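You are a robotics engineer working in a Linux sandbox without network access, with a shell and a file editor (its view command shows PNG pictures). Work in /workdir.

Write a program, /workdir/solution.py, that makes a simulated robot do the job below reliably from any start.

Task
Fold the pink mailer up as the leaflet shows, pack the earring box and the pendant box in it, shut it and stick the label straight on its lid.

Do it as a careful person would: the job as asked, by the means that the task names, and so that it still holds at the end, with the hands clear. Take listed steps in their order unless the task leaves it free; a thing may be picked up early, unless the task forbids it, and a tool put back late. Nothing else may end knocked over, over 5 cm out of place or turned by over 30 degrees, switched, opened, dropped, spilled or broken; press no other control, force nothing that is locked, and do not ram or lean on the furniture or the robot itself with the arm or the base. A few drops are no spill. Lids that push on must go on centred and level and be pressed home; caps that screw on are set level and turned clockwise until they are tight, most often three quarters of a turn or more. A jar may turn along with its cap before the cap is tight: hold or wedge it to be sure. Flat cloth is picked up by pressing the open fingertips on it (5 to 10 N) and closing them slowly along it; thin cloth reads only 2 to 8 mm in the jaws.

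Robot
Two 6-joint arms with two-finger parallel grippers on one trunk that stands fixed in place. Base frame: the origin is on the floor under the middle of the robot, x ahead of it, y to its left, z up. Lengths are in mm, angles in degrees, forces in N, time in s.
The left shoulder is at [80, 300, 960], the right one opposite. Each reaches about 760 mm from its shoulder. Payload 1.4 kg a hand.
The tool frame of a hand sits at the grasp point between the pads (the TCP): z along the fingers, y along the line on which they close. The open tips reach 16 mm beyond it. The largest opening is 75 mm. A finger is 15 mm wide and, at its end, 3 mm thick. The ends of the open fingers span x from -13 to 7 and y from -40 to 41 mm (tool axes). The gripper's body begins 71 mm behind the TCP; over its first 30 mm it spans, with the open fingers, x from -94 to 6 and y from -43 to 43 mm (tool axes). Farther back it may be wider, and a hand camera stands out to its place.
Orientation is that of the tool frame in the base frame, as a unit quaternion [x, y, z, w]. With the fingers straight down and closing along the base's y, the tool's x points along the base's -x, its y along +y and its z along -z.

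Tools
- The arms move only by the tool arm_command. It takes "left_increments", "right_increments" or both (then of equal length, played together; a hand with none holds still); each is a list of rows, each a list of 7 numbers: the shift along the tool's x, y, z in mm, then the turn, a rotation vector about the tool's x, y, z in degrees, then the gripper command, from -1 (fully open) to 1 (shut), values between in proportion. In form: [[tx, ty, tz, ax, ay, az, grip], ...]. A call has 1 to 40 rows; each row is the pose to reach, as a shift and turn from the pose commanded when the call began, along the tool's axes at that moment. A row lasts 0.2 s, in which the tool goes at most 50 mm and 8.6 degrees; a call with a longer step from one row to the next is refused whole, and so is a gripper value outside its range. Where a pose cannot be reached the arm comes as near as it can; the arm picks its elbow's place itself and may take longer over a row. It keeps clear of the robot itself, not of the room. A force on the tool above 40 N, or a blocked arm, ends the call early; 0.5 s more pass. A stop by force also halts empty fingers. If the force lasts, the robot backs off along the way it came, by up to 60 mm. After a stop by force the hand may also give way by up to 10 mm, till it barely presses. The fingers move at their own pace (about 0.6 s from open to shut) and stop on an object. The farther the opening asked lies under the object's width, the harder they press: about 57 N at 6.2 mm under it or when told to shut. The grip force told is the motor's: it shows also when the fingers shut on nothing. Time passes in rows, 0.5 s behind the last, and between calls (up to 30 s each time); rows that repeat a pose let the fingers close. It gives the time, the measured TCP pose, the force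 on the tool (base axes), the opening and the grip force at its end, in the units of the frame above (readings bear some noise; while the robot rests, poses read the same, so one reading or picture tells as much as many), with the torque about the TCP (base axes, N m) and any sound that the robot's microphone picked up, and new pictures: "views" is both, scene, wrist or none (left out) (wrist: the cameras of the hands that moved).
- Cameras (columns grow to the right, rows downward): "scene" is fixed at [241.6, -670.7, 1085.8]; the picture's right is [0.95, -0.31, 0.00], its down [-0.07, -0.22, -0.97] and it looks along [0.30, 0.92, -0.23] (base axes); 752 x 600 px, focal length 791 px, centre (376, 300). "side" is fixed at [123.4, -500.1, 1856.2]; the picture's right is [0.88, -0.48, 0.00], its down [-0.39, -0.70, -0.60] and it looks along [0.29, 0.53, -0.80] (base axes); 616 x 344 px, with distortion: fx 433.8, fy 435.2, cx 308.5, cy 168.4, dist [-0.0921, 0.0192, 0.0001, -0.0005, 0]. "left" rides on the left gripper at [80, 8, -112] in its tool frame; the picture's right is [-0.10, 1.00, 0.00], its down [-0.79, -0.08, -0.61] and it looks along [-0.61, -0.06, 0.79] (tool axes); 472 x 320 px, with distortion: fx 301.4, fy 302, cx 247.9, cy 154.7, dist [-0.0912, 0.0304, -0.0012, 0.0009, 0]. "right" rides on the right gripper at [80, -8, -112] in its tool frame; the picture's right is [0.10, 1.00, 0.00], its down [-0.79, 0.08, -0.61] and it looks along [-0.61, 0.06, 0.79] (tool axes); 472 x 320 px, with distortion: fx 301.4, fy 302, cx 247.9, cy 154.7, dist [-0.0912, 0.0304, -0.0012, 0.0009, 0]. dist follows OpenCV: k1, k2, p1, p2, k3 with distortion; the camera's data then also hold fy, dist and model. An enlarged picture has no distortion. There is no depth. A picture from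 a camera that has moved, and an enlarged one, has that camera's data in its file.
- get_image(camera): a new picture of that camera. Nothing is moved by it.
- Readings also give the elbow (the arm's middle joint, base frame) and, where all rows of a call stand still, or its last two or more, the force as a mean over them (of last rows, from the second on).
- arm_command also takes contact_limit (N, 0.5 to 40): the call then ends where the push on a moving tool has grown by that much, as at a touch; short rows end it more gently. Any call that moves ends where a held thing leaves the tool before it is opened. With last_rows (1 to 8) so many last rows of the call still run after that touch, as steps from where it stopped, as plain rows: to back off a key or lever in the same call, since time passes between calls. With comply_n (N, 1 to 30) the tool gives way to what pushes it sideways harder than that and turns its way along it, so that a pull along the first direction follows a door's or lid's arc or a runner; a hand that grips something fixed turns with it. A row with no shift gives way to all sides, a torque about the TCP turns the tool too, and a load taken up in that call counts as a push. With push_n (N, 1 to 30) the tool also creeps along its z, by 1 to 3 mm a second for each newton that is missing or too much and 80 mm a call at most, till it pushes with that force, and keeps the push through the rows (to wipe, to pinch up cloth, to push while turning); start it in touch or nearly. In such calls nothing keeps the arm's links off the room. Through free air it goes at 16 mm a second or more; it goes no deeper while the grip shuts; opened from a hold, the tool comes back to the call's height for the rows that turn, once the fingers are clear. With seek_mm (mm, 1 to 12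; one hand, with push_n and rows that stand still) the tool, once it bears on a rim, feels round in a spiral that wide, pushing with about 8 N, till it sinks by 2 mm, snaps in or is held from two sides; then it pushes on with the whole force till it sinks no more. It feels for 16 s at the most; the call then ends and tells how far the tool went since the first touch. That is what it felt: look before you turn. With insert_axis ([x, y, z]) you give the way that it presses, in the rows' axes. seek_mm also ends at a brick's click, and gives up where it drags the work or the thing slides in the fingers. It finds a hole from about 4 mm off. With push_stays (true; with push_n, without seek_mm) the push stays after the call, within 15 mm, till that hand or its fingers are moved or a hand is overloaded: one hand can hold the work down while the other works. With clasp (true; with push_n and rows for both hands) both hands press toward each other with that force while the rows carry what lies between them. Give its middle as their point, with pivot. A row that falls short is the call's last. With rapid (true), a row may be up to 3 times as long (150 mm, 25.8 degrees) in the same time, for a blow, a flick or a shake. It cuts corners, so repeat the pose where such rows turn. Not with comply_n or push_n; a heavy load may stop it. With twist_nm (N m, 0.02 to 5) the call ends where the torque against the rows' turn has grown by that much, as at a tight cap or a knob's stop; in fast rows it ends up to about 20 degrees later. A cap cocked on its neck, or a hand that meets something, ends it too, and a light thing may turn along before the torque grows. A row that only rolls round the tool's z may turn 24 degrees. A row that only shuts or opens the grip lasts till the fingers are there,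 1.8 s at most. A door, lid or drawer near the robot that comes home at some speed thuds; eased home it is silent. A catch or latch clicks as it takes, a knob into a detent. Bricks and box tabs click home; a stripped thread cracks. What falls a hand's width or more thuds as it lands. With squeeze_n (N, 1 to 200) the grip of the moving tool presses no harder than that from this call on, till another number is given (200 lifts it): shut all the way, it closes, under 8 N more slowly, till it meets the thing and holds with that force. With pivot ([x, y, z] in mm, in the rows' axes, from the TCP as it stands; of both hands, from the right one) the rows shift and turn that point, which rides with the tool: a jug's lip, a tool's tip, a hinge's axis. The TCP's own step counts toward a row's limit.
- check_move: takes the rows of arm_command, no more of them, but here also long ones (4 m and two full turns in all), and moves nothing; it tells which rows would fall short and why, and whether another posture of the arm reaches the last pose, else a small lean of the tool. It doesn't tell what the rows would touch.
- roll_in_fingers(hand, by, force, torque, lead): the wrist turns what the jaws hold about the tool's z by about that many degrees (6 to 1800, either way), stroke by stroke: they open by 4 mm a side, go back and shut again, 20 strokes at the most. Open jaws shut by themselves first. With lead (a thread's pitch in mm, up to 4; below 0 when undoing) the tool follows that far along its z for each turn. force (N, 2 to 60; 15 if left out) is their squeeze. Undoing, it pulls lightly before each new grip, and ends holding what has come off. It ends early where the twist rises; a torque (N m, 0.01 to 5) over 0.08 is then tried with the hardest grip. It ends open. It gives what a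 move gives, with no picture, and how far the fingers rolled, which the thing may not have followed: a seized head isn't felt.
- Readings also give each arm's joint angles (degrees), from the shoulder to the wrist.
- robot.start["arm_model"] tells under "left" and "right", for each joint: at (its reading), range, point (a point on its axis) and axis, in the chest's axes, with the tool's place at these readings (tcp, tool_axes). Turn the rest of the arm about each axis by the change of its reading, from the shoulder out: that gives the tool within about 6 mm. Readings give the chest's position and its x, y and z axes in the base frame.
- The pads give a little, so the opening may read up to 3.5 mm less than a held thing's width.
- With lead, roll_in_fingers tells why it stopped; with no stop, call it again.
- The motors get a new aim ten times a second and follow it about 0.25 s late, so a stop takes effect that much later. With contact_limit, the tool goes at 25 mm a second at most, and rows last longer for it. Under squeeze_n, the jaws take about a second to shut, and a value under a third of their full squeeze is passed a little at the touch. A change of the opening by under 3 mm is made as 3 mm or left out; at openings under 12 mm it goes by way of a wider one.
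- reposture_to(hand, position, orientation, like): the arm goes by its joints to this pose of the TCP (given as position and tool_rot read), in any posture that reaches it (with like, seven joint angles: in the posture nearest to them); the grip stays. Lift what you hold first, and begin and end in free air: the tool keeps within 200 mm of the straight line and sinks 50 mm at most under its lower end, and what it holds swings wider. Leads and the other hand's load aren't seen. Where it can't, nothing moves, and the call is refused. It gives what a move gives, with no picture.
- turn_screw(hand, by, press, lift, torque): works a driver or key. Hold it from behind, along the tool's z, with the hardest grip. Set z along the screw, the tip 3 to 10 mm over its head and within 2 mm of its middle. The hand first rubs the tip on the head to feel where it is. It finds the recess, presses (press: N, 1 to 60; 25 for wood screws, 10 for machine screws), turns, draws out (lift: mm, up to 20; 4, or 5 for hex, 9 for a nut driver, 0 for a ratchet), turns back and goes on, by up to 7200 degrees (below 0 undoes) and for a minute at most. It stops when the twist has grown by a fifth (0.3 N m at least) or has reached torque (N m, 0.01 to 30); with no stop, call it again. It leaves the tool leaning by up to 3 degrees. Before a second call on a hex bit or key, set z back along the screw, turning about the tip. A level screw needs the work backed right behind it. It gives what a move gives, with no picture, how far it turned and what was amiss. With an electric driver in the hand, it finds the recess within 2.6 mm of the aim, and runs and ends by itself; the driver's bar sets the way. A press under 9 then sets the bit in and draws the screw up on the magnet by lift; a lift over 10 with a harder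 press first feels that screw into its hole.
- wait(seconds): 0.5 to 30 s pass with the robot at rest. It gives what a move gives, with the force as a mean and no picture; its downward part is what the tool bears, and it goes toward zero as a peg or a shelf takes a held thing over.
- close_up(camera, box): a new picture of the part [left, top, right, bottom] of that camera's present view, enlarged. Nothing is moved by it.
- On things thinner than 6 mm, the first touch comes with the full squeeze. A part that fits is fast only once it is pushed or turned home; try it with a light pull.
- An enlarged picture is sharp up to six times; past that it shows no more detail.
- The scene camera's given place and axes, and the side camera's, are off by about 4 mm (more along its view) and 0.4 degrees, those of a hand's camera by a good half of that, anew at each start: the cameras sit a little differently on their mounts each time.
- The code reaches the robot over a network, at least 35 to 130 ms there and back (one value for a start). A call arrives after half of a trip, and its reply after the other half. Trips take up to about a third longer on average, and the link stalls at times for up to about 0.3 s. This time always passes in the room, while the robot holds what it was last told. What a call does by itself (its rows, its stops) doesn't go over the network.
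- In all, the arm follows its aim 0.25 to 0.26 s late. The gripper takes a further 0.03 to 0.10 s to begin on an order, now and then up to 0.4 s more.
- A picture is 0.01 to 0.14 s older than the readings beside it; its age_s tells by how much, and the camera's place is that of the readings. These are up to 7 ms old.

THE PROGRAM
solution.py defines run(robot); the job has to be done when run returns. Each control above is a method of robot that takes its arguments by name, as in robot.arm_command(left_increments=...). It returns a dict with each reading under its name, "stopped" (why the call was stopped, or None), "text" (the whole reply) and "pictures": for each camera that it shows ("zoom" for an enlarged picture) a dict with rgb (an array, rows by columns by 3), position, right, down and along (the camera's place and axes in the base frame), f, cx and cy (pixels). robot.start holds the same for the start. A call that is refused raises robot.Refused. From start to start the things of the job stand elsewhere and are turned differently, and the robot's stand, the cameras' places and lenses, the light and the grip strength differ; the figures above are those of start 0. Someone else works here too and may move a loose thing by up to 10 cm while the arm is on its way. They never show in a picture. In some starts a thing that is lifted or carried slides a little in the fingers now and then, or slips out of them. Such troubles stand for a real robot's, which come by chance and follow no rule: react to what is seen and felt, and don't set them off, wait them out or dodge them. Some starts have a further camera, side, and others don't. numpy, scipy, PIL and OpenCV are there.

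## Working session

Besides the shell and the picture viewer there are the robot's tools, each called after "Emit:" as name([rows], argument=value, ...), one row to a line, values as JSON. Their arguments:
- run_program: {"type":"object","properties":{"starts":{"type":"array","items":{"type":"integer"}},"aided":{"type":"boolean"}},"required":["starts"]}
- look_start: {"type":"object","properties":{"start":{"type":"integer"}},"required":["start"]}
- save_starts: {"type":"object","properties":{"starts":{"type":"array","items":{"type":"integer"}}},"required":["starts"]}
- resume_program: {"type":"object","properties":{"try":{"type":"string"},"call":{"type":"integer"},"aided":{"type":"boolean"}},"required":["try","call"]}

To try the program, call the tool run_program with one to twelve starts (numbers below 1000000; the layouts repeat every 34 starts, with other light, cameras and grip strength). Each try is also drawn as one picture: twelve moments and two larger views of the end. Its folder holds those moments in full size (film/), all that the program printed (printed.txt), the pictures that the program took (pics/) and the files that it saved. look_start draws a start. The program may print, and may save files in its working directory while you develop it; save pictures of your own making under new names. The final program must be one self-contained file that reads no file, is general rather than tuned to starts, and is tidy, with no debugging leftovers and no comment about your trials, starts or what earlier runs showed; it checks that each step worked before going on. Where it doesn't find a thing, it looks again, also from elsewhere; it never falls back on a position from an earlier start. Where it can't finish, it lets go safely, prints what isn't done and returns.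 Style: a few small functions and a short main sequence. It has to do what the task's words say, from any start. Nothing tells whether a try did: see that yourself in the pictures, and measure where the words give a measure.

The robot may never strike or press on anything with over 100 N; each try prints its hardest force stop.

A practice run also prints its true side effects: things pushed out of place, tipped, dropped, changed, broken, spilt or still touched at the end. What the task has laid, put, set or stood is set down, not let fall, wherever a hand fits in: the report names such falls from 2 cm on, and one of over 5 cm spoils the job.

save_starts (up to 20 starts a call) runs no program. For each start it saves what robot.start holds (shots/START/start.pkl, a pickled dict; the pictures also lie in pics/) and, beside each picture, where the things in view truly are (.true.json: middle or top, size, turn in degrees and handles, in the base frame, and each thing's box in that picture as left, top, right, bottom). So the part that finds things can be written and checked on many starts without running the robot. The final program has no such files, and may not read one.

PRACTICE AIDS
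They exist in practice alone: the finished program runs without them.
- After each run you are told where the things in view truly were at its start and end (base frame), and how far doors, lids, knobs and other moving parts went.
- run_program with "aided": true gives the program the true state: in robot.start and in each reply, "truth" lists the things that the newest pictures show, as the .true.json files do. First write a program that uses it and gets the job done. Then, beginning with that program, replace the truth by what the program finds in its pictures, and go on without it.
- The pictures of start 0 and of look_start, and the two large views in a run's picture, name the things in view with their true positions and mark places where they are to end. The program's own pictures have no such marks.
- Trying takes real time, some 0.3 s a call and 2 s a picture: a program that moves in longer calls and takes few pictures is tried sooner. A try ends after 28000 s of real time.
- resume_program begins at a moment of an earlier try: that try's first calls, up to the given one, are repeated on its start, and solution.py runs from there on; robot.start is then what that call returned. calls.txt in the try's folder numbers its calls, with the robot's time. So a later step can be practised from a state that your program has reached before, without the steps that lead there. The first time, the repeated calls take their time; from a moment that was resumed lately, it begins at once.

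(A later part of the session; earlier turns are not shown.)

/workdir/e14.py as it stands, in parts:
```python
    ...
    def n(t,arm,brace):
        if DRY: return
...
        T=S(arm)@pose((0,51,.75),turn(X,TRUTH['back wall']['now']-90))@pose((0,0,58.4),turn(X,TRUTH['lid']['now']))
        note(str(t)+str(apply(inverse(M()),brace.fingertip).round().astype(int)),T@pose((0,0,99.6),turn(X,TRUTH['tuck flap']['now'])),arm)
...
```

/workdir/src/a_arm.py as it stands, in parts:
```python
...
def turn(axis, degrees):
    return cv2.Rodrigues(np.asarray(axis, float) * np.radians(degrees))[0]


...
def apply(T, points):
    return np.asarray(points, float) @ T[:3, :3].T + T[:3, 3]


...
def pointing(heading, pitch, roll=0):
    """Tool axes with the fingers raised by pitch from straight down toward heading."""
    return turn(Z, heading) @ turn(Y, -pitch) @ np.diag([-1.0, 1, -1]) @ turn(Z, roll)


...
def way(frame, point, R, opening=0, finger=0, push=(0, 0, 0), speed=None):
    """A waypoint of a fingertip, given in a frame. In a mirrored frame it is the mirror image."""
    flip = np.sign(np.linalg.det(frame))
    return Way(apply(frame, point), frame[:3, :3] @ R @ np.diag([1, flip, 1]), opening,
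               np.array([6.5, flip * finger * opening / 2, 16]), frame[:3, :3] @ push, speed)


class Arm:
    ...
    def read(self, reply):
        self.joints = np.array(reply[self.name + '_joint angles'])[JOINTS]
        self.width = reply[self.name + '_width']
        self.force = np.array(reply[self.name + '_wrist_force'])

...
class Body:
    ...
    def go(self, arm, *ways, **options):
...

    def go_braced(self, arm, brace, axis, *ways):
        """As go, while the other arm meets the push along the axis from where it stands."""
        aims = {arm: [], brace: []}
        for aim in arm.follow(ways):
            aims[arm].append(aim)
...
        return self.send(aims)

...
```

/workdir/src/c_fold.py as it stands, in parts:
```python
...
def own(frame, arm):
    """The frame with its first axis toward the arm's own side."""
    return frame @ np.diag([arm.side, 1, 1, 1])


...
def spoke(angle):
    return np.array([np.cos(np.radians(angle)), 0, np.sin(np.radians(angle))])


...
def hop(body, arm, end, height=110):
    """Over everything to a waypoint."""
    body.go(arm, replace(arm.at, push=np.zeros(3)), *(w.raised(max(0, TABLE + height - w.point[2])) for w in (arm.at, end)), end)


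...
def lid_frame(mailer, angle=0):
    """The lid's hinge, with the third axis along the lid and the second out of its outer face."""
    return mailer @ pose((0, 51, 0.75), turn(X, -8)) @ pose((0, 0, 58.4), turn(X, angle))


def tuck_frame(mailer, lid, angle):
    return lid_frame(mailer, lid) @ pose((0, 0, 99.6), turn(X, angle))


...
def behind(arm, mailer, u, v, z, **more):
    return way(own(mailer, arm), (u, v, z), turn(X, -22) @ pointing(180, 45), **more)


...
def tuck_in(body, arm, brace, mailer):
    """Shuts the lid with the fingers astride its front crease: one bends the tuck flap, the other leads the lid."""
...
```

```bash
cd /workdir && ls && cat src/a_arm.py
```

```text
cal0.py
cal1.py
cal2.py
dry.py
e10.py
e11.py
e12.py
e13.py
e14.py
e8.py
e9.py
g1.py
geo.py
geo0.py
hand.py
last.sh
lay.py
lg.py
mk.sh
mont.py
old
ov.py
pics
rect.py
runs
shape.py
shots
solution.py
src
start0
state.py
summ.py
tips.py
tucksim.py
v
from dataclasses import dataclass, field, replace

import cv2
import numpy as np
from scipy import ndimage
from scipy.optimize import least_squares
from scipy.spatial.transform import Rotation

HANDS = ('left', 'right')
TABLE = 740.0
X, Y, Z = np.eye(3)
JOINTS = [0, 1, 3, 4, 5, 6]
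STIFFNESS = np.array([80, 80, 80, 10, 10, 10.0])
FRICTION_LAG = np.array([0.25, 1.1, 0.75, 0.9, 0.7, 0.75])
STRAIGHT_ELBOW = 33
WRIST = np.array([-44.05, 0, -166.3])
SHOULDER, UPPER_ARM, FOREARM, WRIST_LINK = 40.9 + 20j, 264, 245 + 60j, 74
SAG = np.array([0, 0.2, 0.25, 0, 0, 0])


def unit(v):
    v = np.asarray(v, float)
    return v / np.linalg.norm(v, axis=-1, keepdims=True)


def turn(axis, degrees):
    return cv2.Rodrigues(np.asarray(axis, float) * np.radians(degrees))[0]


def turn_of(R):
    return Rotation.from_matrix(R[:3, :3]).as_rotvec(degrees=True)


def pose(position=(0, 0, 0), R=np.eye(3)):
    T = np.eye(4)
    T[:3, :3], T[:3, 3] = R, position
    return T


def inverse(T):
    return pose(-T[:3, :3].T @ T[:3, 3], T[:3, :3].T)


def apply(T, points):
    return np.asarray(points, float) @ T[:3, :3].T + T[:3, 3]


def shifted(T, shift):
    return pose(T[:3, 3] + shift, T[:3, :3])


def between(A, B, t):
    return pose(A[:3, 3] * (1 - t) + B[:3, 3] * t, A[:3, :3] @ turn(turn_of(inverse(A) @ B), t))


def apart(A, B):
    return np.linalg.norm(A[:3, 3] - B[:3, 3]), np.linalg.norm(turn_of(inverse(A) @ B))


def pointing(heading, pitch, roll=0):
    """Tool axes with the fingers raised by pitch from straight down toward heading."""
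    return turn(Z, heading) @ turn(Y, -pitch) @ np.diag([-1.0, 1, -1]) @ turn(Z, roll)


@dataclass
class Way:
    """A waypoint: the point tip of the tool lies at point and pushes with push. speed is in mm a row, None for brisk."""
    point: np.ndarray
    R: np.ndarray
    opening: float
    tip: np.ndarray
    push: np.ndarray = field(default_factory=lambda: np.zeros(3))
    speed: float = None

    @property
    def tool(self):
        return pose(self.point - self.R @ self.tip, self.R)

    def raised(self, height):
        return replace(self, point=self.point + Z * height, push=np.zeros(3), speed=None)

    def toward(self, end):
        """The rows from here to end."""
        length = np.linalg.norm(end.point - apply(self.tool, end.tip))
        size = max(length, 0.5 * abs(end.opening - self.opening))
        rotation = turn_of(self.R.T @ end.R)
        least = max(np.linalg.norm(rotation) / 4.5, np.linalg.norm(end.push - self.push) / 2.5)
        if end.speed:
            shares = np.linspace(0, 1, int(max(size / end.speed, least)) + 2)[1:]
        else:
            shares = 0.5 - 0.5 * np.cos(np.linspace(0, np.pi, int(max(0.9 * np.sqrt(size), size / 23, least)) + 2)[1:])
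        return [Way(self.point + t * (end.point - self.point), self.R @ turn(rotation, t),
                    self.opening + t * (end.opening - self.opening), self.tip + t * (end.tip - self.tip),
                    self.push + t * (end.push - self.push)) for t in shares]


def way(frame, point, R, opening=0, finger=0, push=(0, 0, 0), speed=None):
    """A waypoint of a fingertip, given in a frame. In a mirrored frame it is the mirror image."""
    flip = np.sign(np.linalg.det(frame))
    return Way(apply(frame, point), frame[:3, :3] @ R @ np.diag([1, flip, 1]), opening,
               np.array([6.5, flip * finger * opening / 2, 16]), frame[:3, :3] @ push, speed)


class Arm:
    """One arm's kinematics. Its true joint angles are those that it reads plus offsets."""

    def __init__(self, name, start):
        model, chest = start['arm_model'][name], np.array(start['chest position'])
        self.name = name
        self.side = 1 if name == 'right' else -1
        self.zero = np.array(model['at'])[JOINTS]
        self.points = np.array(model['point'])[JOINTS] + chest
        self.axes = unit(np.array(model['axis'])[JOINTS])
        self.low, self.high = np.array(model['range'])[JOINTS].T
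        self.low[2] = STRAIGHT_ELBOW
        self.tool = pose(np.array(model['tcp']) + chest, Rotation.from_matrix(np.transpose(model['tool_axes'])).as_matrix())
        self.offsets = np.zeros(6)
        self.read(start)
        self.rest(min(75.0, self.width))

    def read(self, reply):
        self.joints = np.array(reply[self.name + '_joint angles'])[JOINTS]
        self.width = reply[self.name + '_width']
        self.force = np.array(reply[self.name + '_wrist_force'])

    def rest(self, opening):
        self.aim, self.trend = self.joints.copy(), np.zeros(6)
        self.goal = self.joints + self.offsets
        self.at = Way(self.pose[:3, 3], self.pose[:3, :3], opening, np.zeros(3))

    @property
    def pose(self):
        return self.forward(self.joints + self.offsets)

    @property
    def fingertip(self):
        return apply(self.pose, self.at.tip)

    def chain(self, joints):
        R, t, points, axes = np.eye(3), np.zeros(3), np.empty((6, 3)), np.empty((6, 3))
        for i, angle in enumerate(joints - self.zero):
            points[i], axes[i] = R @ self.points[i] + t, R @ self.axes[i]
            R = R @ turn(self.axes[i], angle)
            t = points[i] - R @ self.points[i]
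        return pose(t, R) @ self.tool, points, axes

    def forward(self, joints):
        return self.chain(joints)[0]

    def solve(self, target):
        """The true joint angles for a tool pose, and how many degrees they keep from their limits."""
        x, y, z = apply(target, WRIST) - self.points[0]
        heading = np.degrees(np.arctan2(y, x))
        R = turn(Z, -heading) @ target[:3, :3] * (-1, 1, -1)
        pitch, side, roll = np.arctan2(R[0, 2], R[2, 2]), np.arcsin(R[1, 2]), -np.arctan2(R[1, 0], R[1, 1])
        span = complex(z, np.hypot(x, y)) - SHOULDER + WRIST_LINK * np.exp(1j * pitch)
        bend = np.arccos(np.clip((abs(span) ** 2 - UPPER_ARM ** 2 - abs(FOREARM) ** 2) / (2 * UPPER_ARM * abs(FOREARM)), -1, 1))
        shoulder = np.angle(span / (UPPER_ARM + abs(FOREARM) * np.exp(1j * bend)))
        elbow = bend + np.angle(FOREARM)
        joints = np.degrees([0, shoulder, elbow, pitch - shoulder - elbow, self.side * side, self.side * roll]) + (self.side * heading, 0, 0, 180, 90, 0)
        return joints, min((joints - self.offsets - self.low).min(), (self.high + self.offsets - joints).min())

    def aim_for(self, joints, row):
        """The joint command that takes the soft, sticky arm to the true angles joints with the row's push."""
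        self.trend = np.clip(self.trend + (joints - self.goal) / 0.1, -1, 1)
        self.goal, self.at = joints, row
        T, points, axes = self.chain(joints)
        give = np.degrees(np.cross(axes, apply(T, row.tip) - points) @ row.push / 1000 / STIFFNESS)
        give /= max(1, *np.divide(apart(T, self.forward(joints + give)), (70, 13)))
        return np.r_[joints - self.offsets + FRICTION_LAG * self.trend - SAG + give, row.opening]

    def follow(self, ways):
        for end in ways:
            for row in self.at.toward(end):
                joints, room = self.solve(row.tool)
                if room < 1:
                    unreachable(self, row, joints, room)
                yield self.aim_for(joints, row)


class Body:
    def __init__(self, robot):
        self.robot = robot
        self.left, self.right = self.arms = [Arm(hand, robot.start) for hand in HANDS]

    def hear(self, reply):
        for arm in self.arms:
            arm.read(reply)
        self.reply = reply

    def send(self, aims, **options):
        """Plays rows of joint commands and openings, by arm. False if the robot stopped short."""
        rows = {arm: [np.r_[arm.aim, aims[arm][0][6]]] for arm in aims}
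        for k in range(max(map(len, aims.values()))):
            ends = {arm: (rows[arm][-1], aim[min(k, len(aim) - 1)]) for arm, aim in aims.items()}
            size = max(max(np.divide(apart(arm.forward(a[:6]), arm.forward(b[:6])), (44, 7.6))) for arm, (a, b) in ends.items())
            for arm in aims:
                rows[arm] += list(np.linspace(*ends[arm], int(size) + 2)[1:])
        for first in range(1, max(map(len, rows.values())), 40):
            call = {}
            for arm in aims:
                part, back = rows[arm][first:first + 40], inverse(arm.forward(arm.aim))
                steps = [(back @ arm.forward(row[:6]), np.clip(1 - row[6] / 37.5, -1, 1)) for row in part]
                call[arm.name + '_increments'] = [np.r_[T[:3, 3], turn_of(T), grip].tolist() for T, grip in steps]
                arm.aim = part[-1][:6]
            self.hear(self.robot.arm_command(**call, **options))
            if self.reply['stopped']:
                for arm in self.arms:
                    arm.rest(arm.at.opening)
                return False
        return True

    def go(self, arm, *ways, **options):
        return self.send({arm: list(arm.follow(ways))}, **options)

    def go_braced(self, arm, brace, axis, *ways):
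        """As go, while the other arm meets the push along the axis from where it stands."""
        aims = {arm: [], brace: []}
        for aim in arm.follow(ways):
            aims[arm].append(aim)
            aims[brace].append(brace.aim_for(brace.goal, replace(brace.at, push=-axis * max(0, arm.at.push @ (axis + 0.35 * Z)))))
        return self.send(aims)

    def wait(self, seconds):
        self.hear(self.robot.wait(seconds=seconds))
```

```bash
cd /workdir && cat src/c_fold.py && cat e9.py e14.py && cat src/dev0.py src/dev1.py mk.sh last.sh
```

```text
INNER, OUTER = 1, -1


def own(frame, arm):
    """The frame with its first axis toward the arm's own side."""
    return frame @ np.diag([arm.side, 1, 1, 1])


def ahead(pitch=30, lean=0):
    return turn(Y, lean) @ pointing(90, pitch)


def spoke(angle):
    return np.array([np.cos(np.radians(angle)), 0, np.sin(np.radians(angle))])


def rise(body, arm, height=110):
    body.go(arm, replace(arm.at, push=np.zeros(3)), arm.at.raised(max(0, TABLE + height - arm.at.point[2])))


def hop(body, arm, end, height=110):
    """Over everything to a waypoint."""
    body.go(arm, replace(arm.at, push=np.zeros(3)), *(w.raised(max(0, TABLE + height - w.point[2])) for w in (arm.at, end)), end)


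def park(body, arm, mailer):
    hop(body, arm, way(own(mailer, arm), (235, -15, 110), ahead(40, 22)))


def hold(body, arm, frame, u, v, R=pointing(140, 30), opening=0, force=15):
    hop(body, arm, way(frame, (u, v, 12), R, opening))
    body.go(arm, way(frame, (u, v, 1), R, opening, speed=2.5), way(frame, (u, v, 1), R, opening, push=-force * Z, speed=3))


def carried(grip, motion, **changes):
    return replace(grip, point=apply(motion, grip.point), R=motion[:3, :3] @ grip.R, **changes)


def short_of(grip, up, back):
    return replace(grip, point=grip.point + up * Z - back * grip.R[:, 2], push=np.zeros(3), speed=None)


def pinch(body, arm, grip, up=45, back=25):
    """Takes a standing wall between the fingers and shuts them on it."""
    hop(body, arm, short_of(grip, up, back))
    body.go(arm, grip, *[replace(grip, opening=0, speed=4)] * 4)
    note('pinched %.1f' % arm.width)
    return 0.5 < arm.width < 9


def let_go(body, arm, up=55, back=25, opening=32):
    body.go(arm, replace(arm.at, push=np.zeros(3)), *[replace(arm.at, opening=opening, push=np.zeros(3), speed=4)] * 2)
    body.go(arm, short_of(arm.at, up, back))


def carry(body, arm, mailer, goal):
    grip = arm.at.raised(1.5)
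    body.go(arm, *(carried(grip, between(mailer, goal, t) @ inverse(mailer), speed=10) for t in np.linspace(0, 1, 6)))


def pry(body, arm, hinge, radius):
    """Lifts a flat flap by the friction of a fingertip on its edge. The flap lies along the first axis of hinge."""
    R = ahead(22, -12)
    hop(body, arm, way(hinge, (radius + 11, 0, 10), R))
    body.go(arm, way(hinge, (radius + 10, 0, 2), R, speed=3), way(hinge, (radius + 8, 0, -1), R, push=-3 * Z, speed=2.5),
            *[way(hinge, (radius - 2, 0, -1), R, push=(-5.5, 0, -3), speed=2)] * 2)
    t = apply(np.linalg.inv(hinge), arm.fingertip).round(1)
    body.go(arm, way(hinge, (radius - 2, 0, -1), R, push=(-3.5, 0, -3), speed=2),
            *(way(hinge, radius * spoke(a), ahead(22, min(-12, -4 - 0.65 * a)), push=-3.5 * spoke(a) + (a > 3) * spoke(a + 90), speed=3)
              for a in range(3, 40, 9)))
    note('pried %s' % t, hinge, arm)
    body.go(arm, way(hinge, (radius + 18) * spoke(33), R, speed=6))


def crease(body, arm, hinge, radius, seconds, effort, pitch=30):
    """Takes a lifted flap by its edge, turns it right over and presses it flat."""
    R = ahead(pitch, 2)
    body.go(arm, way(hinge, (radius + 22) * spoke(25), R), way(hinge, (radius + 14, 0, 8), R), way(hinge, (radius + 11, 0, 2), R, speed=2.5),
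            way(hinge, (radius - 2, 0, 2), R, push=-2.5 * X, speed=3))
    note('under', hinge, arm)
    body.go(arm, *(way(hinge, radius * spoke(a) - 10 * spoke(max(a, 90)), ahead(pitch, a / 8), speed=4 + a / 40,
                       push=-np.clip(5 - a / 15, 0, 2.5) * spoke(a) + (0.5 + effort * a / 160) * spoke(a + 90)) for a in range(16, 161, 12)))
    note('swept', hinge, arm)
    R = ahead(pitch, 20)
    body.go(arm, way(hinge, (14 - radius, 0, 4), R, push=-6 * Z, speed=3))
    body.wait(seconds)
    body.go(arm, *(way(hinge, (radius - 8) * spoke(a), R, speed=8) for a in (150, 120, 90)), way(hinge, (radius + 10) * spoke(65), R, speed=8))
    note('creased', hinge, arm)


def pinch_fold(body, arm, hinge, start, pitch):
    """Leads a flap round its upright hinge with one finger and pinches it flat. It turns from the first axis to the second."""
    def at(x, y, opening, speed=8):
        return way(hinge, (x, y, 0), pointing(180, pitch), opening, finger=-1, speed=speed)
    hop(body, arm, at(*start, 0, None))
    body.go(arm, at(32, -21, 0), at(35, 6, 20), at(22, 26, 40), at(2, 33, 46), at(-16, 29, 40))
    note('round', hinge, arm)
    body.go(arm, at(-24, 15, 22), *[at(-26, 0, 0)] * 3)
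    note('flat %.1f' % arm.width, hinge, arm)
    body.go(arm, at(-22, 21, 26), at(-3, 31, 42), at(22, 26, 50))
    rise(body, arm)
    note('free', hinge, arm)


def back_ear(frame, angle, pitch, point, opening, lean=0, **more):
    return way(frame, np.array([77.5, 51, 1]) + turn(X, angle) @ (0, *point), ahead(pitch, lean), opening, **more)


def raise_back(body, first, second, frame):
    for arm, point, angles, pitch in ((first, (25, 14), (0, 48), 8), (second, (16, 24), (48, 92), -42)):
        side = own(frame, arm)
        pinch(body, arm, back_ear(side, angles[0], pitch + angles[0], point, 34))
        if arm is second:
            let_go(body, first)
            park(body, first, frame)
        body.go(arm, *(back_ear(side, a, pitch + a, point, 0, speed=5) for a in np.linspace(*angles, 5)[1:]))
        note('back up', side, arm)


def tilt(body, arm, frame, angle, force=0):
    """Rocks the pinched mailer about its bottom edge on the arm's side."""
    edge = pose(apply(own(frame, arm), (81, 0, 0)))
    body.go(arm, carried(arm.at, edge @ pose(R=turn(frame[:3, 1], angle * arm.side)) @ inverse(edge), push=-force * Z, speed=3))


def roll_side(body, arm, holder, mailer):
    frame = own(mailer, arm)

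    def at(u, z, lean, opening, speed=6, **more):
        return way(frame, (80.8 + u, 0, z), ahead(40, lean), opening, INNER, speed=speed, **more)
    hop(body, arm, at(138, 8, 22, 0, None))
    tilt(body, holder, mailer, 8, 3)
    note('tilted')
    body.go(arm, at(108, 8, 22, 0))
    tilt(body, holder, mailer, -8, 9)
    body.go(arm, at(104, 14, 22, 0), at(90, 43, 22, 0), at(56, 77, 22, 0), at(13, 92, 22, 25), at(-30, 85, 22, 50),
            at(-45, 62, 20, 52), at(-39, 38, 15, 46))
    note('roll', frame, arm)
    let_go(body, holder)
    park(body, holder, mailer)
    note('alone', frame, arm)
    body.go(arm, at(-33, 22, 5, 40), at(-24, 12, 0, 30, 4), at(-24, 12, 0, 30), at(-3, 14, 0, 7, 3), *[at(-2.4, 14, 0, 0)] * 4)
    note('pinched %.1f' % arm.width, frame, arm)
    body.go(arm, *[at(-2.4, 14, 0, 0)] * 3, at(-2.4, 8, 0, 0, 1, push=-6 * Z), squeeze_n=2)
    note('seated %.1f' % arm.width, frame, arm)
    body.go(arm, *[at(-2.4, 8, 0, 0)] * 3, squeeze_n=200)


def lid_frame(mailer, angle=0):
    """The lid's hinge, with the third axis along the lid and the second out of its outer face."""
    return mailer @ pose((0, 51, 0.75), turn(X, -8)) @ pose((0, 0, 58.4), turn(X, angle))


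def tuck_frame(mailer, lid, angle):
    return lid_frame(mailer, lid) @ pose((0, 0, 99.6), turn(X, angle))


def fold_wing(body, arm, holder, mailer):
    hinge = lid_frame(own(mailer, arm), 8) @ pose((72.5, 0, 62)) @ np.diag([1, -1, 1, 1])
    hop(body, arm, way(hinge, (90, -25, 0), pointing(180, 55)))
    pinch(body, holder, way(lid_frame(own(mailer, holder), 8), (42, 0, 83), pointing(180, 53), 60), 5, 95)
    pinch_fold(body, arm, hinge, (70, -25), 55)
    let_go(body, holder, 5, 95)


def behind(arm, mailer, u, v, z, **more):
    return way(own(mailer, arm), (u, v, z), turn(X, -22) @ pointing(180, 45), **more)


def bend_tuck(body, arm, holder, mailer):
    """Creases the tuck flap and the lid only so far that both keep their spring."""
    def at(lid, angle, back=0, down=0, opening=0):
        grip = way(tuck_frame(own(mailer, arm), lid, angle), (48, 0, 30), pointing(180, 50), opening, speed=5)
        return replace(grip, push=mailer[:3, :3] @ (0, back, -down))
    hop(body, arm, short_of(at(0, 0, opening=60), 5, 60))
    pinch(body, holder, way(own(mailer, holder), (45, -51, 40), pointing(180, 45), 30))
    body.go(holder, replace(holder.at, push=-7 * Z))
    pinch(body, arm, at(0, 0, opening=60), 5, 60)
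    body.go(arm, at(-12, 20, 3.4, 1), at(-24, 55, 3.4, 2), at(-34, 102, 3.3, 3))
    n('tuck bent', arm, holder)
    body.go(arm, at(-12, 70, 0.5, 0.5), at(5, 62, -1), at(22, 54, -1.2), at(3, 58))
    let_go(body, arm, 0, 50, 24)
    park(body, arm, mailer)
    let_go(body, holder, 30, 50)
    n('tuck free', arm, holder)


def tuck_in(body, arm, brace, mailer):
    """Shuts the lid with the fingers astride its front crease: one bends the tuck flap, the other leads the lid."""
    frame = own(mailer, arm)

    def at(lid, angle, lean, above=1, speed=4):
        tuck, bent = tuck_frame(np.eye(4), lid, angle), (angle - 54) / 50
        push = -5.2 * bent * tuck[:3, 1] - 1.6 * bent ** 3 * lid_frame(np.eye(4), lid)[:3, 1]
        return way(frame, apply(tuck, (0, above, 34)), turn(X, lean) @ pointing(180, 54), 41, 1, push, speed)

    def on_lid(v, z, lean, opening, force):
        return way(frame, (0, v, z), turn(X, lean) @ pointing(180, 54), opening, -1, -force * Z, 4)
    hop(body, arm, at(2, 54, -3, 20, None), 205)
    for step in ((2, 54, -3), (12, 72, -8), (19, 90, -12), (36, 98, 0)):
        body.go(arm, at(*step))
        n(step[:2], arm, brace)
    hop(body, brace, behind(brace, mailer, 130, 90, 60))
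    body.go(brace, behind(brace, mailer, 0, 80, 48), behind(brace, mailer, 0, 61, 46, speed=4))
    for step in ((48, 103, 10), (62, 104, 22), (75, 104, 33)):
        body.go_braced(arm, brace, mailer[:3, 1], at(*step))
        n(step[:2], arm, brace)
    body.go_braced(arm, brace, mailer[:3, 1], on_lid(-4, 86, 15, 62, 2.5))
    n('off', arm, brace)
    body.go(arm, on_lid(-9, 59, -8, 62, 8))
    n('shut', arm, brace)


def move_box(body, arm, source, mailer, place, pitch, height=85):
    def at(frame, height, opening, **more):
        return way(frame, (0, 2, height), ahead(pitch), opening, **more)
    goal = mailer @ place
    hop(body, arm, at(source, 35, 75))
    body.go(arm, at(source, 8, 75, speed=5), at(source, 3, 75, speed=2.5), *[at(source, 3, 0, speed=8)] * 3, squeeze_n=25)
    note('gripped %.1f' % arm.width, source, arm)
    hop(body, arm, at(mailer @ pose((-170, -15, 0)) @ place, height, 0), height)
    body.go(arm, at(mailer @ pose((0, -12, 0)) @ place, height, 0), at(goal, 70, 0), at(goal, 20, 0, speed=5))
    body.go(arm, at(goal, 4, 0, speed=2.5, push=-2 * Z), *[at(goal, 4, arm.width + 10, speed=20)] * 4)
    note('set', goal, arm)
    rise(body, arm)
def main(robot):
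    b,L,A=body9(robot);S=lambda a:own(true_frame(),a)
    def park(a,v=0): hop(b,a,way(S(a),(210,v,120),ahead(30,0)))
    def lift(arm,H,r,name):
        for k in range(3):
            pry(b,arm,S(arm)@H,r);robot.get_image(camera=arm.name)
            if TRUTH[name]['now']>7 or DRY: break
        need(name,7)
    def back(arm,other):
        park(arm,40);hold(b,other,S(other),50,36,pointing(155,42))
        H=pose((78.4,70,0));lift(arm,H,47.1,arm.name+' back ear');crease(b,arm,S(arm)@H,47.1,.5,.7)
    if CALL0<22:
      back(A,L);park(L)
      pinch(b,A,back_ear(S(A),0,20,(22,10),34));carry(b,A,true_frame(),pose((425,20,TABLE),turn(Z,-90)));let_go(b,A);moved(425,20,-90);note('carried')
      park(A,-60)
    if CALL0<36:
      H=pose((52,-51,0),turn(Z,-90))@np.diag([1,-1,1,1])
      hold(b,L,S(L),-5,27,turn(X,-30)@pointing(160,38));lift(A,H,57.3,'front wall')
      crease(b,A,S(A)@H,57.3,4,2);need('front wall',80)
    for arm,other in((A,L),(L,A)):
        hop(b,arm,way(S(arm),(100,-80,110),pointing(180,45)));pinch(b,other,way(S(other),(50,-50,40),pointing(180,45),34))
        pinch_fold(b,arm,S(arm)@pose((78.4,-51,25)),(14,-44),45);let_go(b,other)
    back(L,A);park(A)
    pinch(b,L,back_ear(S(L),0,20,(22,10),34));carry(b,L,true_frame(),pose((385,0,TABLE),turn(Z,-90)));let_go(b,L);moved(385,0,-90)
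    snap(robot);robot.get_image(camera='side');note('ready')
    for n in('left front','left back','right front','right back'): need(n+' ear',80)
    raise_back(b,L,A,true_frame());snap(robot);need('back wall',75)
    roll_side(b,L,A,true_frame());snap(robot)
def main(robot):
    global n
    b,L,A=body9(robot);S=lambda a:own(true_frame(),a);M=true_frame
    def n(t,arm,brace):
        if DRY: return
        robot.get_image(camera='side');robot.get_image(camera='scene');l=LOG[-1];l['truth']=list(TRUTH.values())
        T=S(arm)@pose((0,51,.75),turn(X,TRUTH['back wall']['now']-90))@pose((0,0,58.4),turn(X,TRUTH['lid']['now']))
        note(str(t)+str(apply(inverse(M()),brace.fingertip).round().astype(int)),T@pose((0,0,99.6),turn(X,TRUTH['tuck flap']['now'])),arm)
    m=M()
    tuck_in(b,A,L,M());b.wait(10)
    b.go(L,behind(L,m,0,85,45),behind(L,m,130,90,100));park(b,L,M());park(b,A,M());n('end',A,L);b.wait(20);n('end',A,L);snap(robot)
import pickle
np.set_printoptions(precision=2,suppress=True,linewidth=200)
ARMS=[];LOG=[];TRUTH={}
class Spy:
    def __init__(s,r):
        s.r=r;s.start=r.start;s.Refused=r.Refused;s.n=CALL0;s.note('start',{},r.start)
    def note(s,name,kw,r):
        for t in r.get('truth',[]): TRUTH[t['name'].replace('pink mailer ','')]=t
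        LOG.append(dict(r,call=name,kw=kw,n=s.n,state=[[np.asarray(x).tolist() for x in(a.aim,a.trend,a.goal,a.offsets,a.at.point,a.at.R,a.at.opening,a.at.tip,a.at.push)] for a in ARMS]))
        for k in r:
            if 'out of reach' in k: print('SHORT',s.n,k[:5],r[k])
            if not k.startswith(('left_','right_','chest','time_s','text','stopped','pictures','truth','taken','arm_model','stops so','left hand out','right hand out','left joints','right joints')) and 'times;' not in k: print('!!',s.n,k,r[k])
        if r.get('stopped'): print('STOPPED',s.n,r['stopped'])
    def __getattr__(s,name):
        def f(**kw):
            r=getattr(s.r,name)(**kw);s.n+=1;s.note(name,kw,r);return r
        return f
DOWN=np.diag([-1.,1,-1])
def ori(yaw,pitch=0,roll=0):
    return turn(Z,yaw)@turn(Y,-pitch)@DOWN@turn(Z,roll)
def zoom(robot,cam,P,half):
    p=[l['pictures'][cam] for l in LOG if cam in l.get('pictures',{})][-1];d=np.array(P)-p['position'];z=d@p['along'];H,W=p['rgb'].shape[:2]
    u,v=p['cx']+p['f']*d@p['right']/z,p['cy']+p['f']*d@p['down']/z;w=half*p['f']/z
    return robot.close_up(camera=cam,box=[int(max(0,u-w)),int(max(0,v-w*H/W)),int(min(W,u+w)),int(min(H,v+w*H/W))])
def run(robot):
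    robot=Spy(robot)
    try: main(robot)
    finally: pickle.dump(LOG,open('log.pkl','wb'))
SHORT={'front wall':'F','back wall':'B','lid':'Lid','tuck flap':'Tk','left front ear':'lFE','right front ear':'rFE','left back ear':'lBE','right back ear':'rBE','left outer wall':'lO','left wall top':'lT','left inner wall':'lI','right outer wall':'rO','right wall top':'rT','right inner wall':'rI','left lid wing':'lW','right lid wing':'rW'}
def ang(l=None):
    l=l or LOG[-1]
    T={t['name'].replace('pink mailer ',''):t for t in l.get('truth',[])}
    m=T.get('pink mailer')
    return (f"M{m['centre'][0]:.0f},{m['centre'][1]:.0f},{m['centre'][2]:.0f},{m['yaw']:.0f},{m['tilt']:.0f} " if m else '')+' '.join(f"{s}{T[n]['now']:.0f}" for n,s in SHORT.items() if n in T and abs(T[n]["now"])>1.6)
def true_frame():
    m=TRUTH['pink mailer'];return pose([*m['centre'][:2],TABLE],turn(Z,m['yaw']))
def note(text,frame=None,arm=None):
    print(LOG[-1]['n'],text,'' if arm is None else apply(np.linalg.inv(frame),arm.fingertip).round().astype(int),brief(),*[l for l in LOG[-1].get('text','').split('\n') if 'sound' in l or 'click' in l])
def body9(robot):
    b=Body(robot);A=b.right;L=b.left
    A.offsets=np.array([0.62,0.19,-0.3,0.36,1.87,-2.42]);L.offsets=np.array([1.22,-1.65,2.79,-3.69,1.26,-0.47])
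    for a in b.arms: a.rest(a.at.opening if a.width>8 else 0)
    ARMS[:]=b.arms;restore(b)
    for n in SHORT: TRUTH.setdefault(n,{'now':83,'name':n})
    robot.get_image(camera='side');robot.get_image(camera='scene')
    return b,L,A
def snap(robot,P=(0,0,30),half=150,cam="scene"): DRY or zoom(robot,cam,apply(true_frame(),P),half)
DRY=False
def moved(x,y,yaw):
    if DRY: TRUTH['pink mailer']=dict(TRUTH['pink mailer'],centre=[x,y,741],yaw=yaw)
def need(name,least):
    assert DRY or TRUTH[name]['now']>least,name
def unreachable(arm,end,joints,miss):
    print('unreachable',arm.name,end.point.round(),joints.round(),round(miss))
    assert DRY or miss>-2
def restore(b):
    for a,s in zip(b.arms,STATE):
        s=[np.array(x) for x in s];a.aim,a.trend,a.goal,a.offsets=s[:4];a.at=Way(s[4],s[5],float(s[6]),s[7],s[8])
def thing(n): t=TRUTH[n];return pose([*t['centre'][:2],TABLE],turn(Z,t['yaw']))
def facing(T,step,heading): return max((T@pose(R=turn(Z,a)) for a in range(0,360,step)),key=lambda F:F[:3,1]@turn(Z,heading)@X)
def inside(): print({n:apply(inverse(true_frame()),TRUTH[n+' box']['centre']).round() for n in('earring','pendant')})
LAST=set()
def brief():
    a=ang().split();o=[x for x in a if x not in LAST];pre=lambda x:x.rstrip('0123456789,-');keep={x for x in LAST if pre(x) not in map(pre,a)};LAST.clear();LAST.update(keep,a);return ' '.join(o)
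f=$1; shift; python state.py $1 > v/state.py; cat src/a_arm.py src/c_fold.py src/dev0.py src/dev1.py v/state.py $f > solution.py; python dry.py "$@" > v/dry.txt 2>&1; grep -i -B3 "Error" v/dry.txt | tail -8; grep -E "unreach|TIGHT" v/dry.txt | head -30
R=$(ls -d /workdir/runs/* | tail -1); date +%T; echo $R; head -c -1900 $R/printed.txt
```

```bash
cd /workdir && python - <<'E'
import re
s=open('src/c_fold.py').read()
a=s.index('def tuck_in');b=s.index('def move_box')
s=s[:a]+'''def tuck_in(body, arm, brace, mailer):
    """Shuts the lid with the fingers astride its front crease: one bends the tuck flap, the other leads the lid."""
    frame = own(mailer, arm)

    def at(lid, angle, lean, opening=48, speed=4):
        tuck, bent = tuck_frame(np.eye(4), lid, angle), min(1, (angle - 54) / 50)
        push = -bent * (4.8 * tuck[:3, 1] + 1.3 * lid_frame(np.eye(4), lid)[:3, 1])
        return way(frame, apply(tuck, (0, 1, min(42, 37 / spoke(angle)[2]))), turn(X, lean) @ pointing(180, 54), opening, 1, push, speed)

    def on_lid(v, z, lean, opening, force):
        return way(frame, (0, v, z), turn(X, lean) @ pointing(180, 54), opening, -1, -force * Z, 4)
    hop(body, arm, at(2, 54, -15, 54, None), 205)
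    for step in ((2, 54, -15, 54), (13, 64, -24, 54), (22, 74, -24), (30, 86, -18), (32, 98, -16)):
        body.go(arm, at(*step))
        n(step[:2], arm, brace)
    hop(body, brace, behind(brace, mailer, 130, 90, 60))
    body.go(brace, behind(brace, mailer, 0, 80, 48), behind(brace, mailer, 0, 61, 46, speed=4))
    for step in ((48, 103, 0), (62, 105, 14), (73, 105, 25)):
        body.go_braced(arm, brace, mailer[:3, 1], at(*step))
        n(step[:2], arm, brace)
    body.go_braced(arm, brace, mailer[:3, 1], on_lid(8, 73, 0, 48, 3.5))
    n('off', arm, brace)
    body.go(arm, on_lid(6, 59, -10, 48, 8))
    n('shut', arm, brace)


'''+s[b:]
open('src/c_fold.py','w').write(s)
E
sh mk.sh e14.py 060:176; cat shape.py; cat dry.py
```

```text
TIGHT r:main527/tuck_in arms 19 armsCmd 35
TIGHT l:main527/tuck_in arms 4 armsCmd -4
TIGHT r:main527/tuck_in/go_braced arms 7 armsCmd -2
TIGHT l:main527/tuck_in/go_braced arms 7 armsCmd -2
import numpy as np,cv2
from scipy.spatial import cKDTree
def seg(a,b,r,step=12):
    n=int(np.linalg.norm(np.subtract(a,b))/step)+2
    return np.c_[np.linspace(a,b,n),np.full(n,r)]
def hand(w):
    S=[]
    for s in(1,-1):
        for z,x0,t in((14,-5,3),(5,-13,5),(-11,-29,7),(-28,-45,13),(-42,-65,19),(-56,-96,24)):
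            S.append(seg((6.5-t/2,s*(w/2+t/2),z),(x0+t/2,s*(w/2+t/2),z),t/2,8))
    global NF;NF=sum(map(len,S))
    for y in(-31,-10,10,31): S.append(seg((-6,y,-77),(-86,y,-77),12))
    S+=[seg((-44,0,-100),(-44,0,-175),30),seg((0,0,-124),(85,0,-124),7),[[90,0,-122,14]]]
    return np.vstack(S)
def spheres(arm,q,w):
    T,P,A=arm.chain(q);H=hand(w);H[:,:3]=H[:,:3]@T[:3,:3].T+T[:3,3]
    c=T[:3,:3]@(-44,0,-166)+T[:3,3];d=A[4]*np.sign(A[4]@(P[4]-c))
    return np.vstack([H,seg(c,c+d*76,33),seg(c+d*60,P[3],30),seg(P[3]-A[3]*15,P[3]+A[3]*15,30),seg(P[3],P[2],30),seg(P[2],P[1],32)])
def gap(a,b):
    D=np.linalg.norm(a[:,None,:3]-b[:,:3],axis=2)-a[:,None,3]-b[:,3];return D.min()
def platform(a):
    d=np.c_[a[:,0]-162,a[:,2]-860];return (np.linalg.norm(np.maximum(d,0),axis=1)+np.minimum(d.max(1),0)-a[:,3]).min()
if __name__=='__main__':
    from lg import *;from rect import proj
    L=load('019');l=[l for l in L if 'zoom' in l.get('pictures',{})][1];ims=[]
    for p,r in((L[0]['pictures']['side'],L[0]),(dict(L[0]['pictures']['scene'],rgb=cv2.imread(sorted(glob.glob('runs/019*/film/*'))[11])[...,::-1]),L[-2])):
        im=p['rgb'][...,::-1].copy();print(im.shape)
        for h,o in(('right',[0.62,0.19,-0.3,0.36,1.87,-2.42]),('left',[1.22,-1.65,2.79,-3.69,1.26,-0.47])):
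            a=G['Arm'](h,L[0]);a.read(r);S=spheres(a,a.joints+o,a.width)
            for s,u in zip(S[::2],proj(p,S[::2,:3])):
                z=(s[:3]-p['position'])@p['along']
                if z>50 and abs(u).max()<3000: cv2.circle(im,tuple(u.astype(int)),int(s[3]*p['f']/z),(0,255,0) if h=='right' else (0,0,255))
        ims.append(cv2.resize(im,(600,im.shape[0]*600//im.shape[1])))
    cv2.imwrite('v/a.jpg',np.vstack(ims))
import pickle,sys,json,glob,traceback,numpy as np,shape
src=open('solution.py').read().replace("pickle.dump(LOG,open('log.pkl','wb'))","pass");G={'__name__':'__main__'};exec(compile(src,'solution.py','exec'),G)
class Fake:
    Refused=RuntimeError
    def __init__(s,n):
        if ':' in n:
            r,k=n.split(':');L=pickle.load(open(glob.glob(f'runs/{r}_*/log.pkl')[0],'rb'));s.start=dict(L[0]);T=[]
            for l in [l for l in L if l["n"]<=int(k)]: T+=l.get('truth',[]);s.start.update({a:b for a,b in l.items() if a!='pictures'})
            s.start['truth']=T
        else:
            s.start=pickle.load(open(f'shots/{n}/start.pkl','rb'));s.start['truth']=sum([json.load(open(f'shots/{n}/pics/000_{c}.true.json'))['things'] for c in('scene','left','right','side')],[])
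        s.r=dict(s.start,truth=[])
    def __getattr__(s,n): return lambda **k:dict(s.r)
W={};ARMS={};aim_for=G['Arm'].aim_for
def hooked(a,q,row):
    r=aim_for(a,q,row);ARMS[a.name]=a;a.k=getattr(a,'k',0)+1
    a.S=[shape.spheres(a,j,row.opening) for j in(q,r[:6]+a.offsets)]
    where=a.name[0]+':'+'/'.join(f'{f.name}' +(str(f.lineno) if f.name=='main' else '') for f in traceback.extract_stack() if f.filename=='solution.py' and f.name not in('run','go','follow'))
    o=ARMS.get('left' if a.name=='right' else 'right')
    v=[shape.gap(a.S[i],o.S[i]) if o else 999 for i in(0,1)]+[shape.platform(S[:-24]) for S in a.S]+[(a.S[0][shape.NF:,2]-a.S[0][shape.NF:,3]).min()-740,min((q-a.low).min(),(a.high-q).min())]
    W[where]=np.minimum(W.get(where,999),v);return r
def send(b,aims,**k):
    for a in aims: a.joints=a.goal-a.offsets;a.width=a.at.opening
    return True
G['Arm'].aim_for=hooked;G['Body'].send=send;G['Body'].hear=lambda *a:0;G['Body'].reply=Fake(sys.argv[1]).r
G['TRUTH'].update({n:{'now':50} for n in G['SHORT']});G['DRY']=True;G['note']=lambda *a:0
for a in sys.argv[2:]: exec(a,G)
G['run'](Fake(sys.argv[1]))
for k,v in W.items():
    bad=[f'{n} {x:.0f}' for n,x,m in zip(('arms','armsCmd','plat','platCmd','table','joint'),v,(20,35,20,25,15,2.5)) if x<m]
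    if bad: print('TIGHT',k,*bad)
```

```bash
cd /workdir && for p in "-35 45" "-35 60" "-45 60" "-30 65"; do set -- $p; sed -i "s/turn(X, -[0-9]*) @ pointing(180, [0-9]*), \*\*more)/turn(X, $1) @ pointing(180, $2), **more)/" src/c_fold.py; echo == $p; sh mk.sh e14.py 060:176 | awk '/unreach/{n++;l=$0;next}{print}END{print n,l}'; done
```

```text
== -35 45
TIGHT l:main527/tuck_in/hop joint -5
TIGHT l:main527/tuck_in armsCmd 21
TIGHT r:main527/tuck_in/go_braced armsCmd 23
TIGHT l:main527/tuck_in/go_braced armsCmd 25
TIGHT l:main528 joint -3
TIGHT l:main528/park/hop joint -5
24 unreachable left [450. 136. 850.] [  7.  60.  52.  87.  38. -69.] -3
== -35 60
TIGHT r:main527/tuck_in/go_braced armsCmd 27
TIGHT l:main527/tuck_in/go_braced armsCmd 31
 
== -45 60
TIGHT l:main527/tuck_in/hop joint -8
TIGHT l:main527/tuck_in joint -1
TIGHT r:main527/tuck_in/go_braced armsCmd 30
TIGHT l:main527/tuck_in/go_braced armsCmd 33
TIGHT l:main528 joint -7
TIGHT l:main528/park/hop joint -8
22 unreachable left [450. 136. 850.] [  3.  63.  55.  88.  24. -70.] -4
== -30 65
TIGHT r:main527/tuck_in/go_braced armsCmd 25
TIGHT l:main527/tuck_in/go_braced armsCmd 29
 
```

```bash
cd /workdir && sed -i "s/turn(X, -[0-9]*) @ pointing(180, [0-9]*), \*\*more)/turn(X, -37) @ pointing(180, 60), **more)/" src/c_fold.py; sh mk.sh e14.py 060:176
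```

```text
TIGHT r:main527/tuck_in/go_braced armsCmd 28
TIGHT l:main527/tuck_in/go_braced armsCmd 32
```

Emit:
resume_program(try="060", call=176, aided=true)

```text
refused: try: one of 050_start9, 051_start9, 052_start9, 053_start9, 054_start9, 055_start9, 056_start9, 057_start9, 058_start9, 059_start9, 060_start9, 061_start9
```

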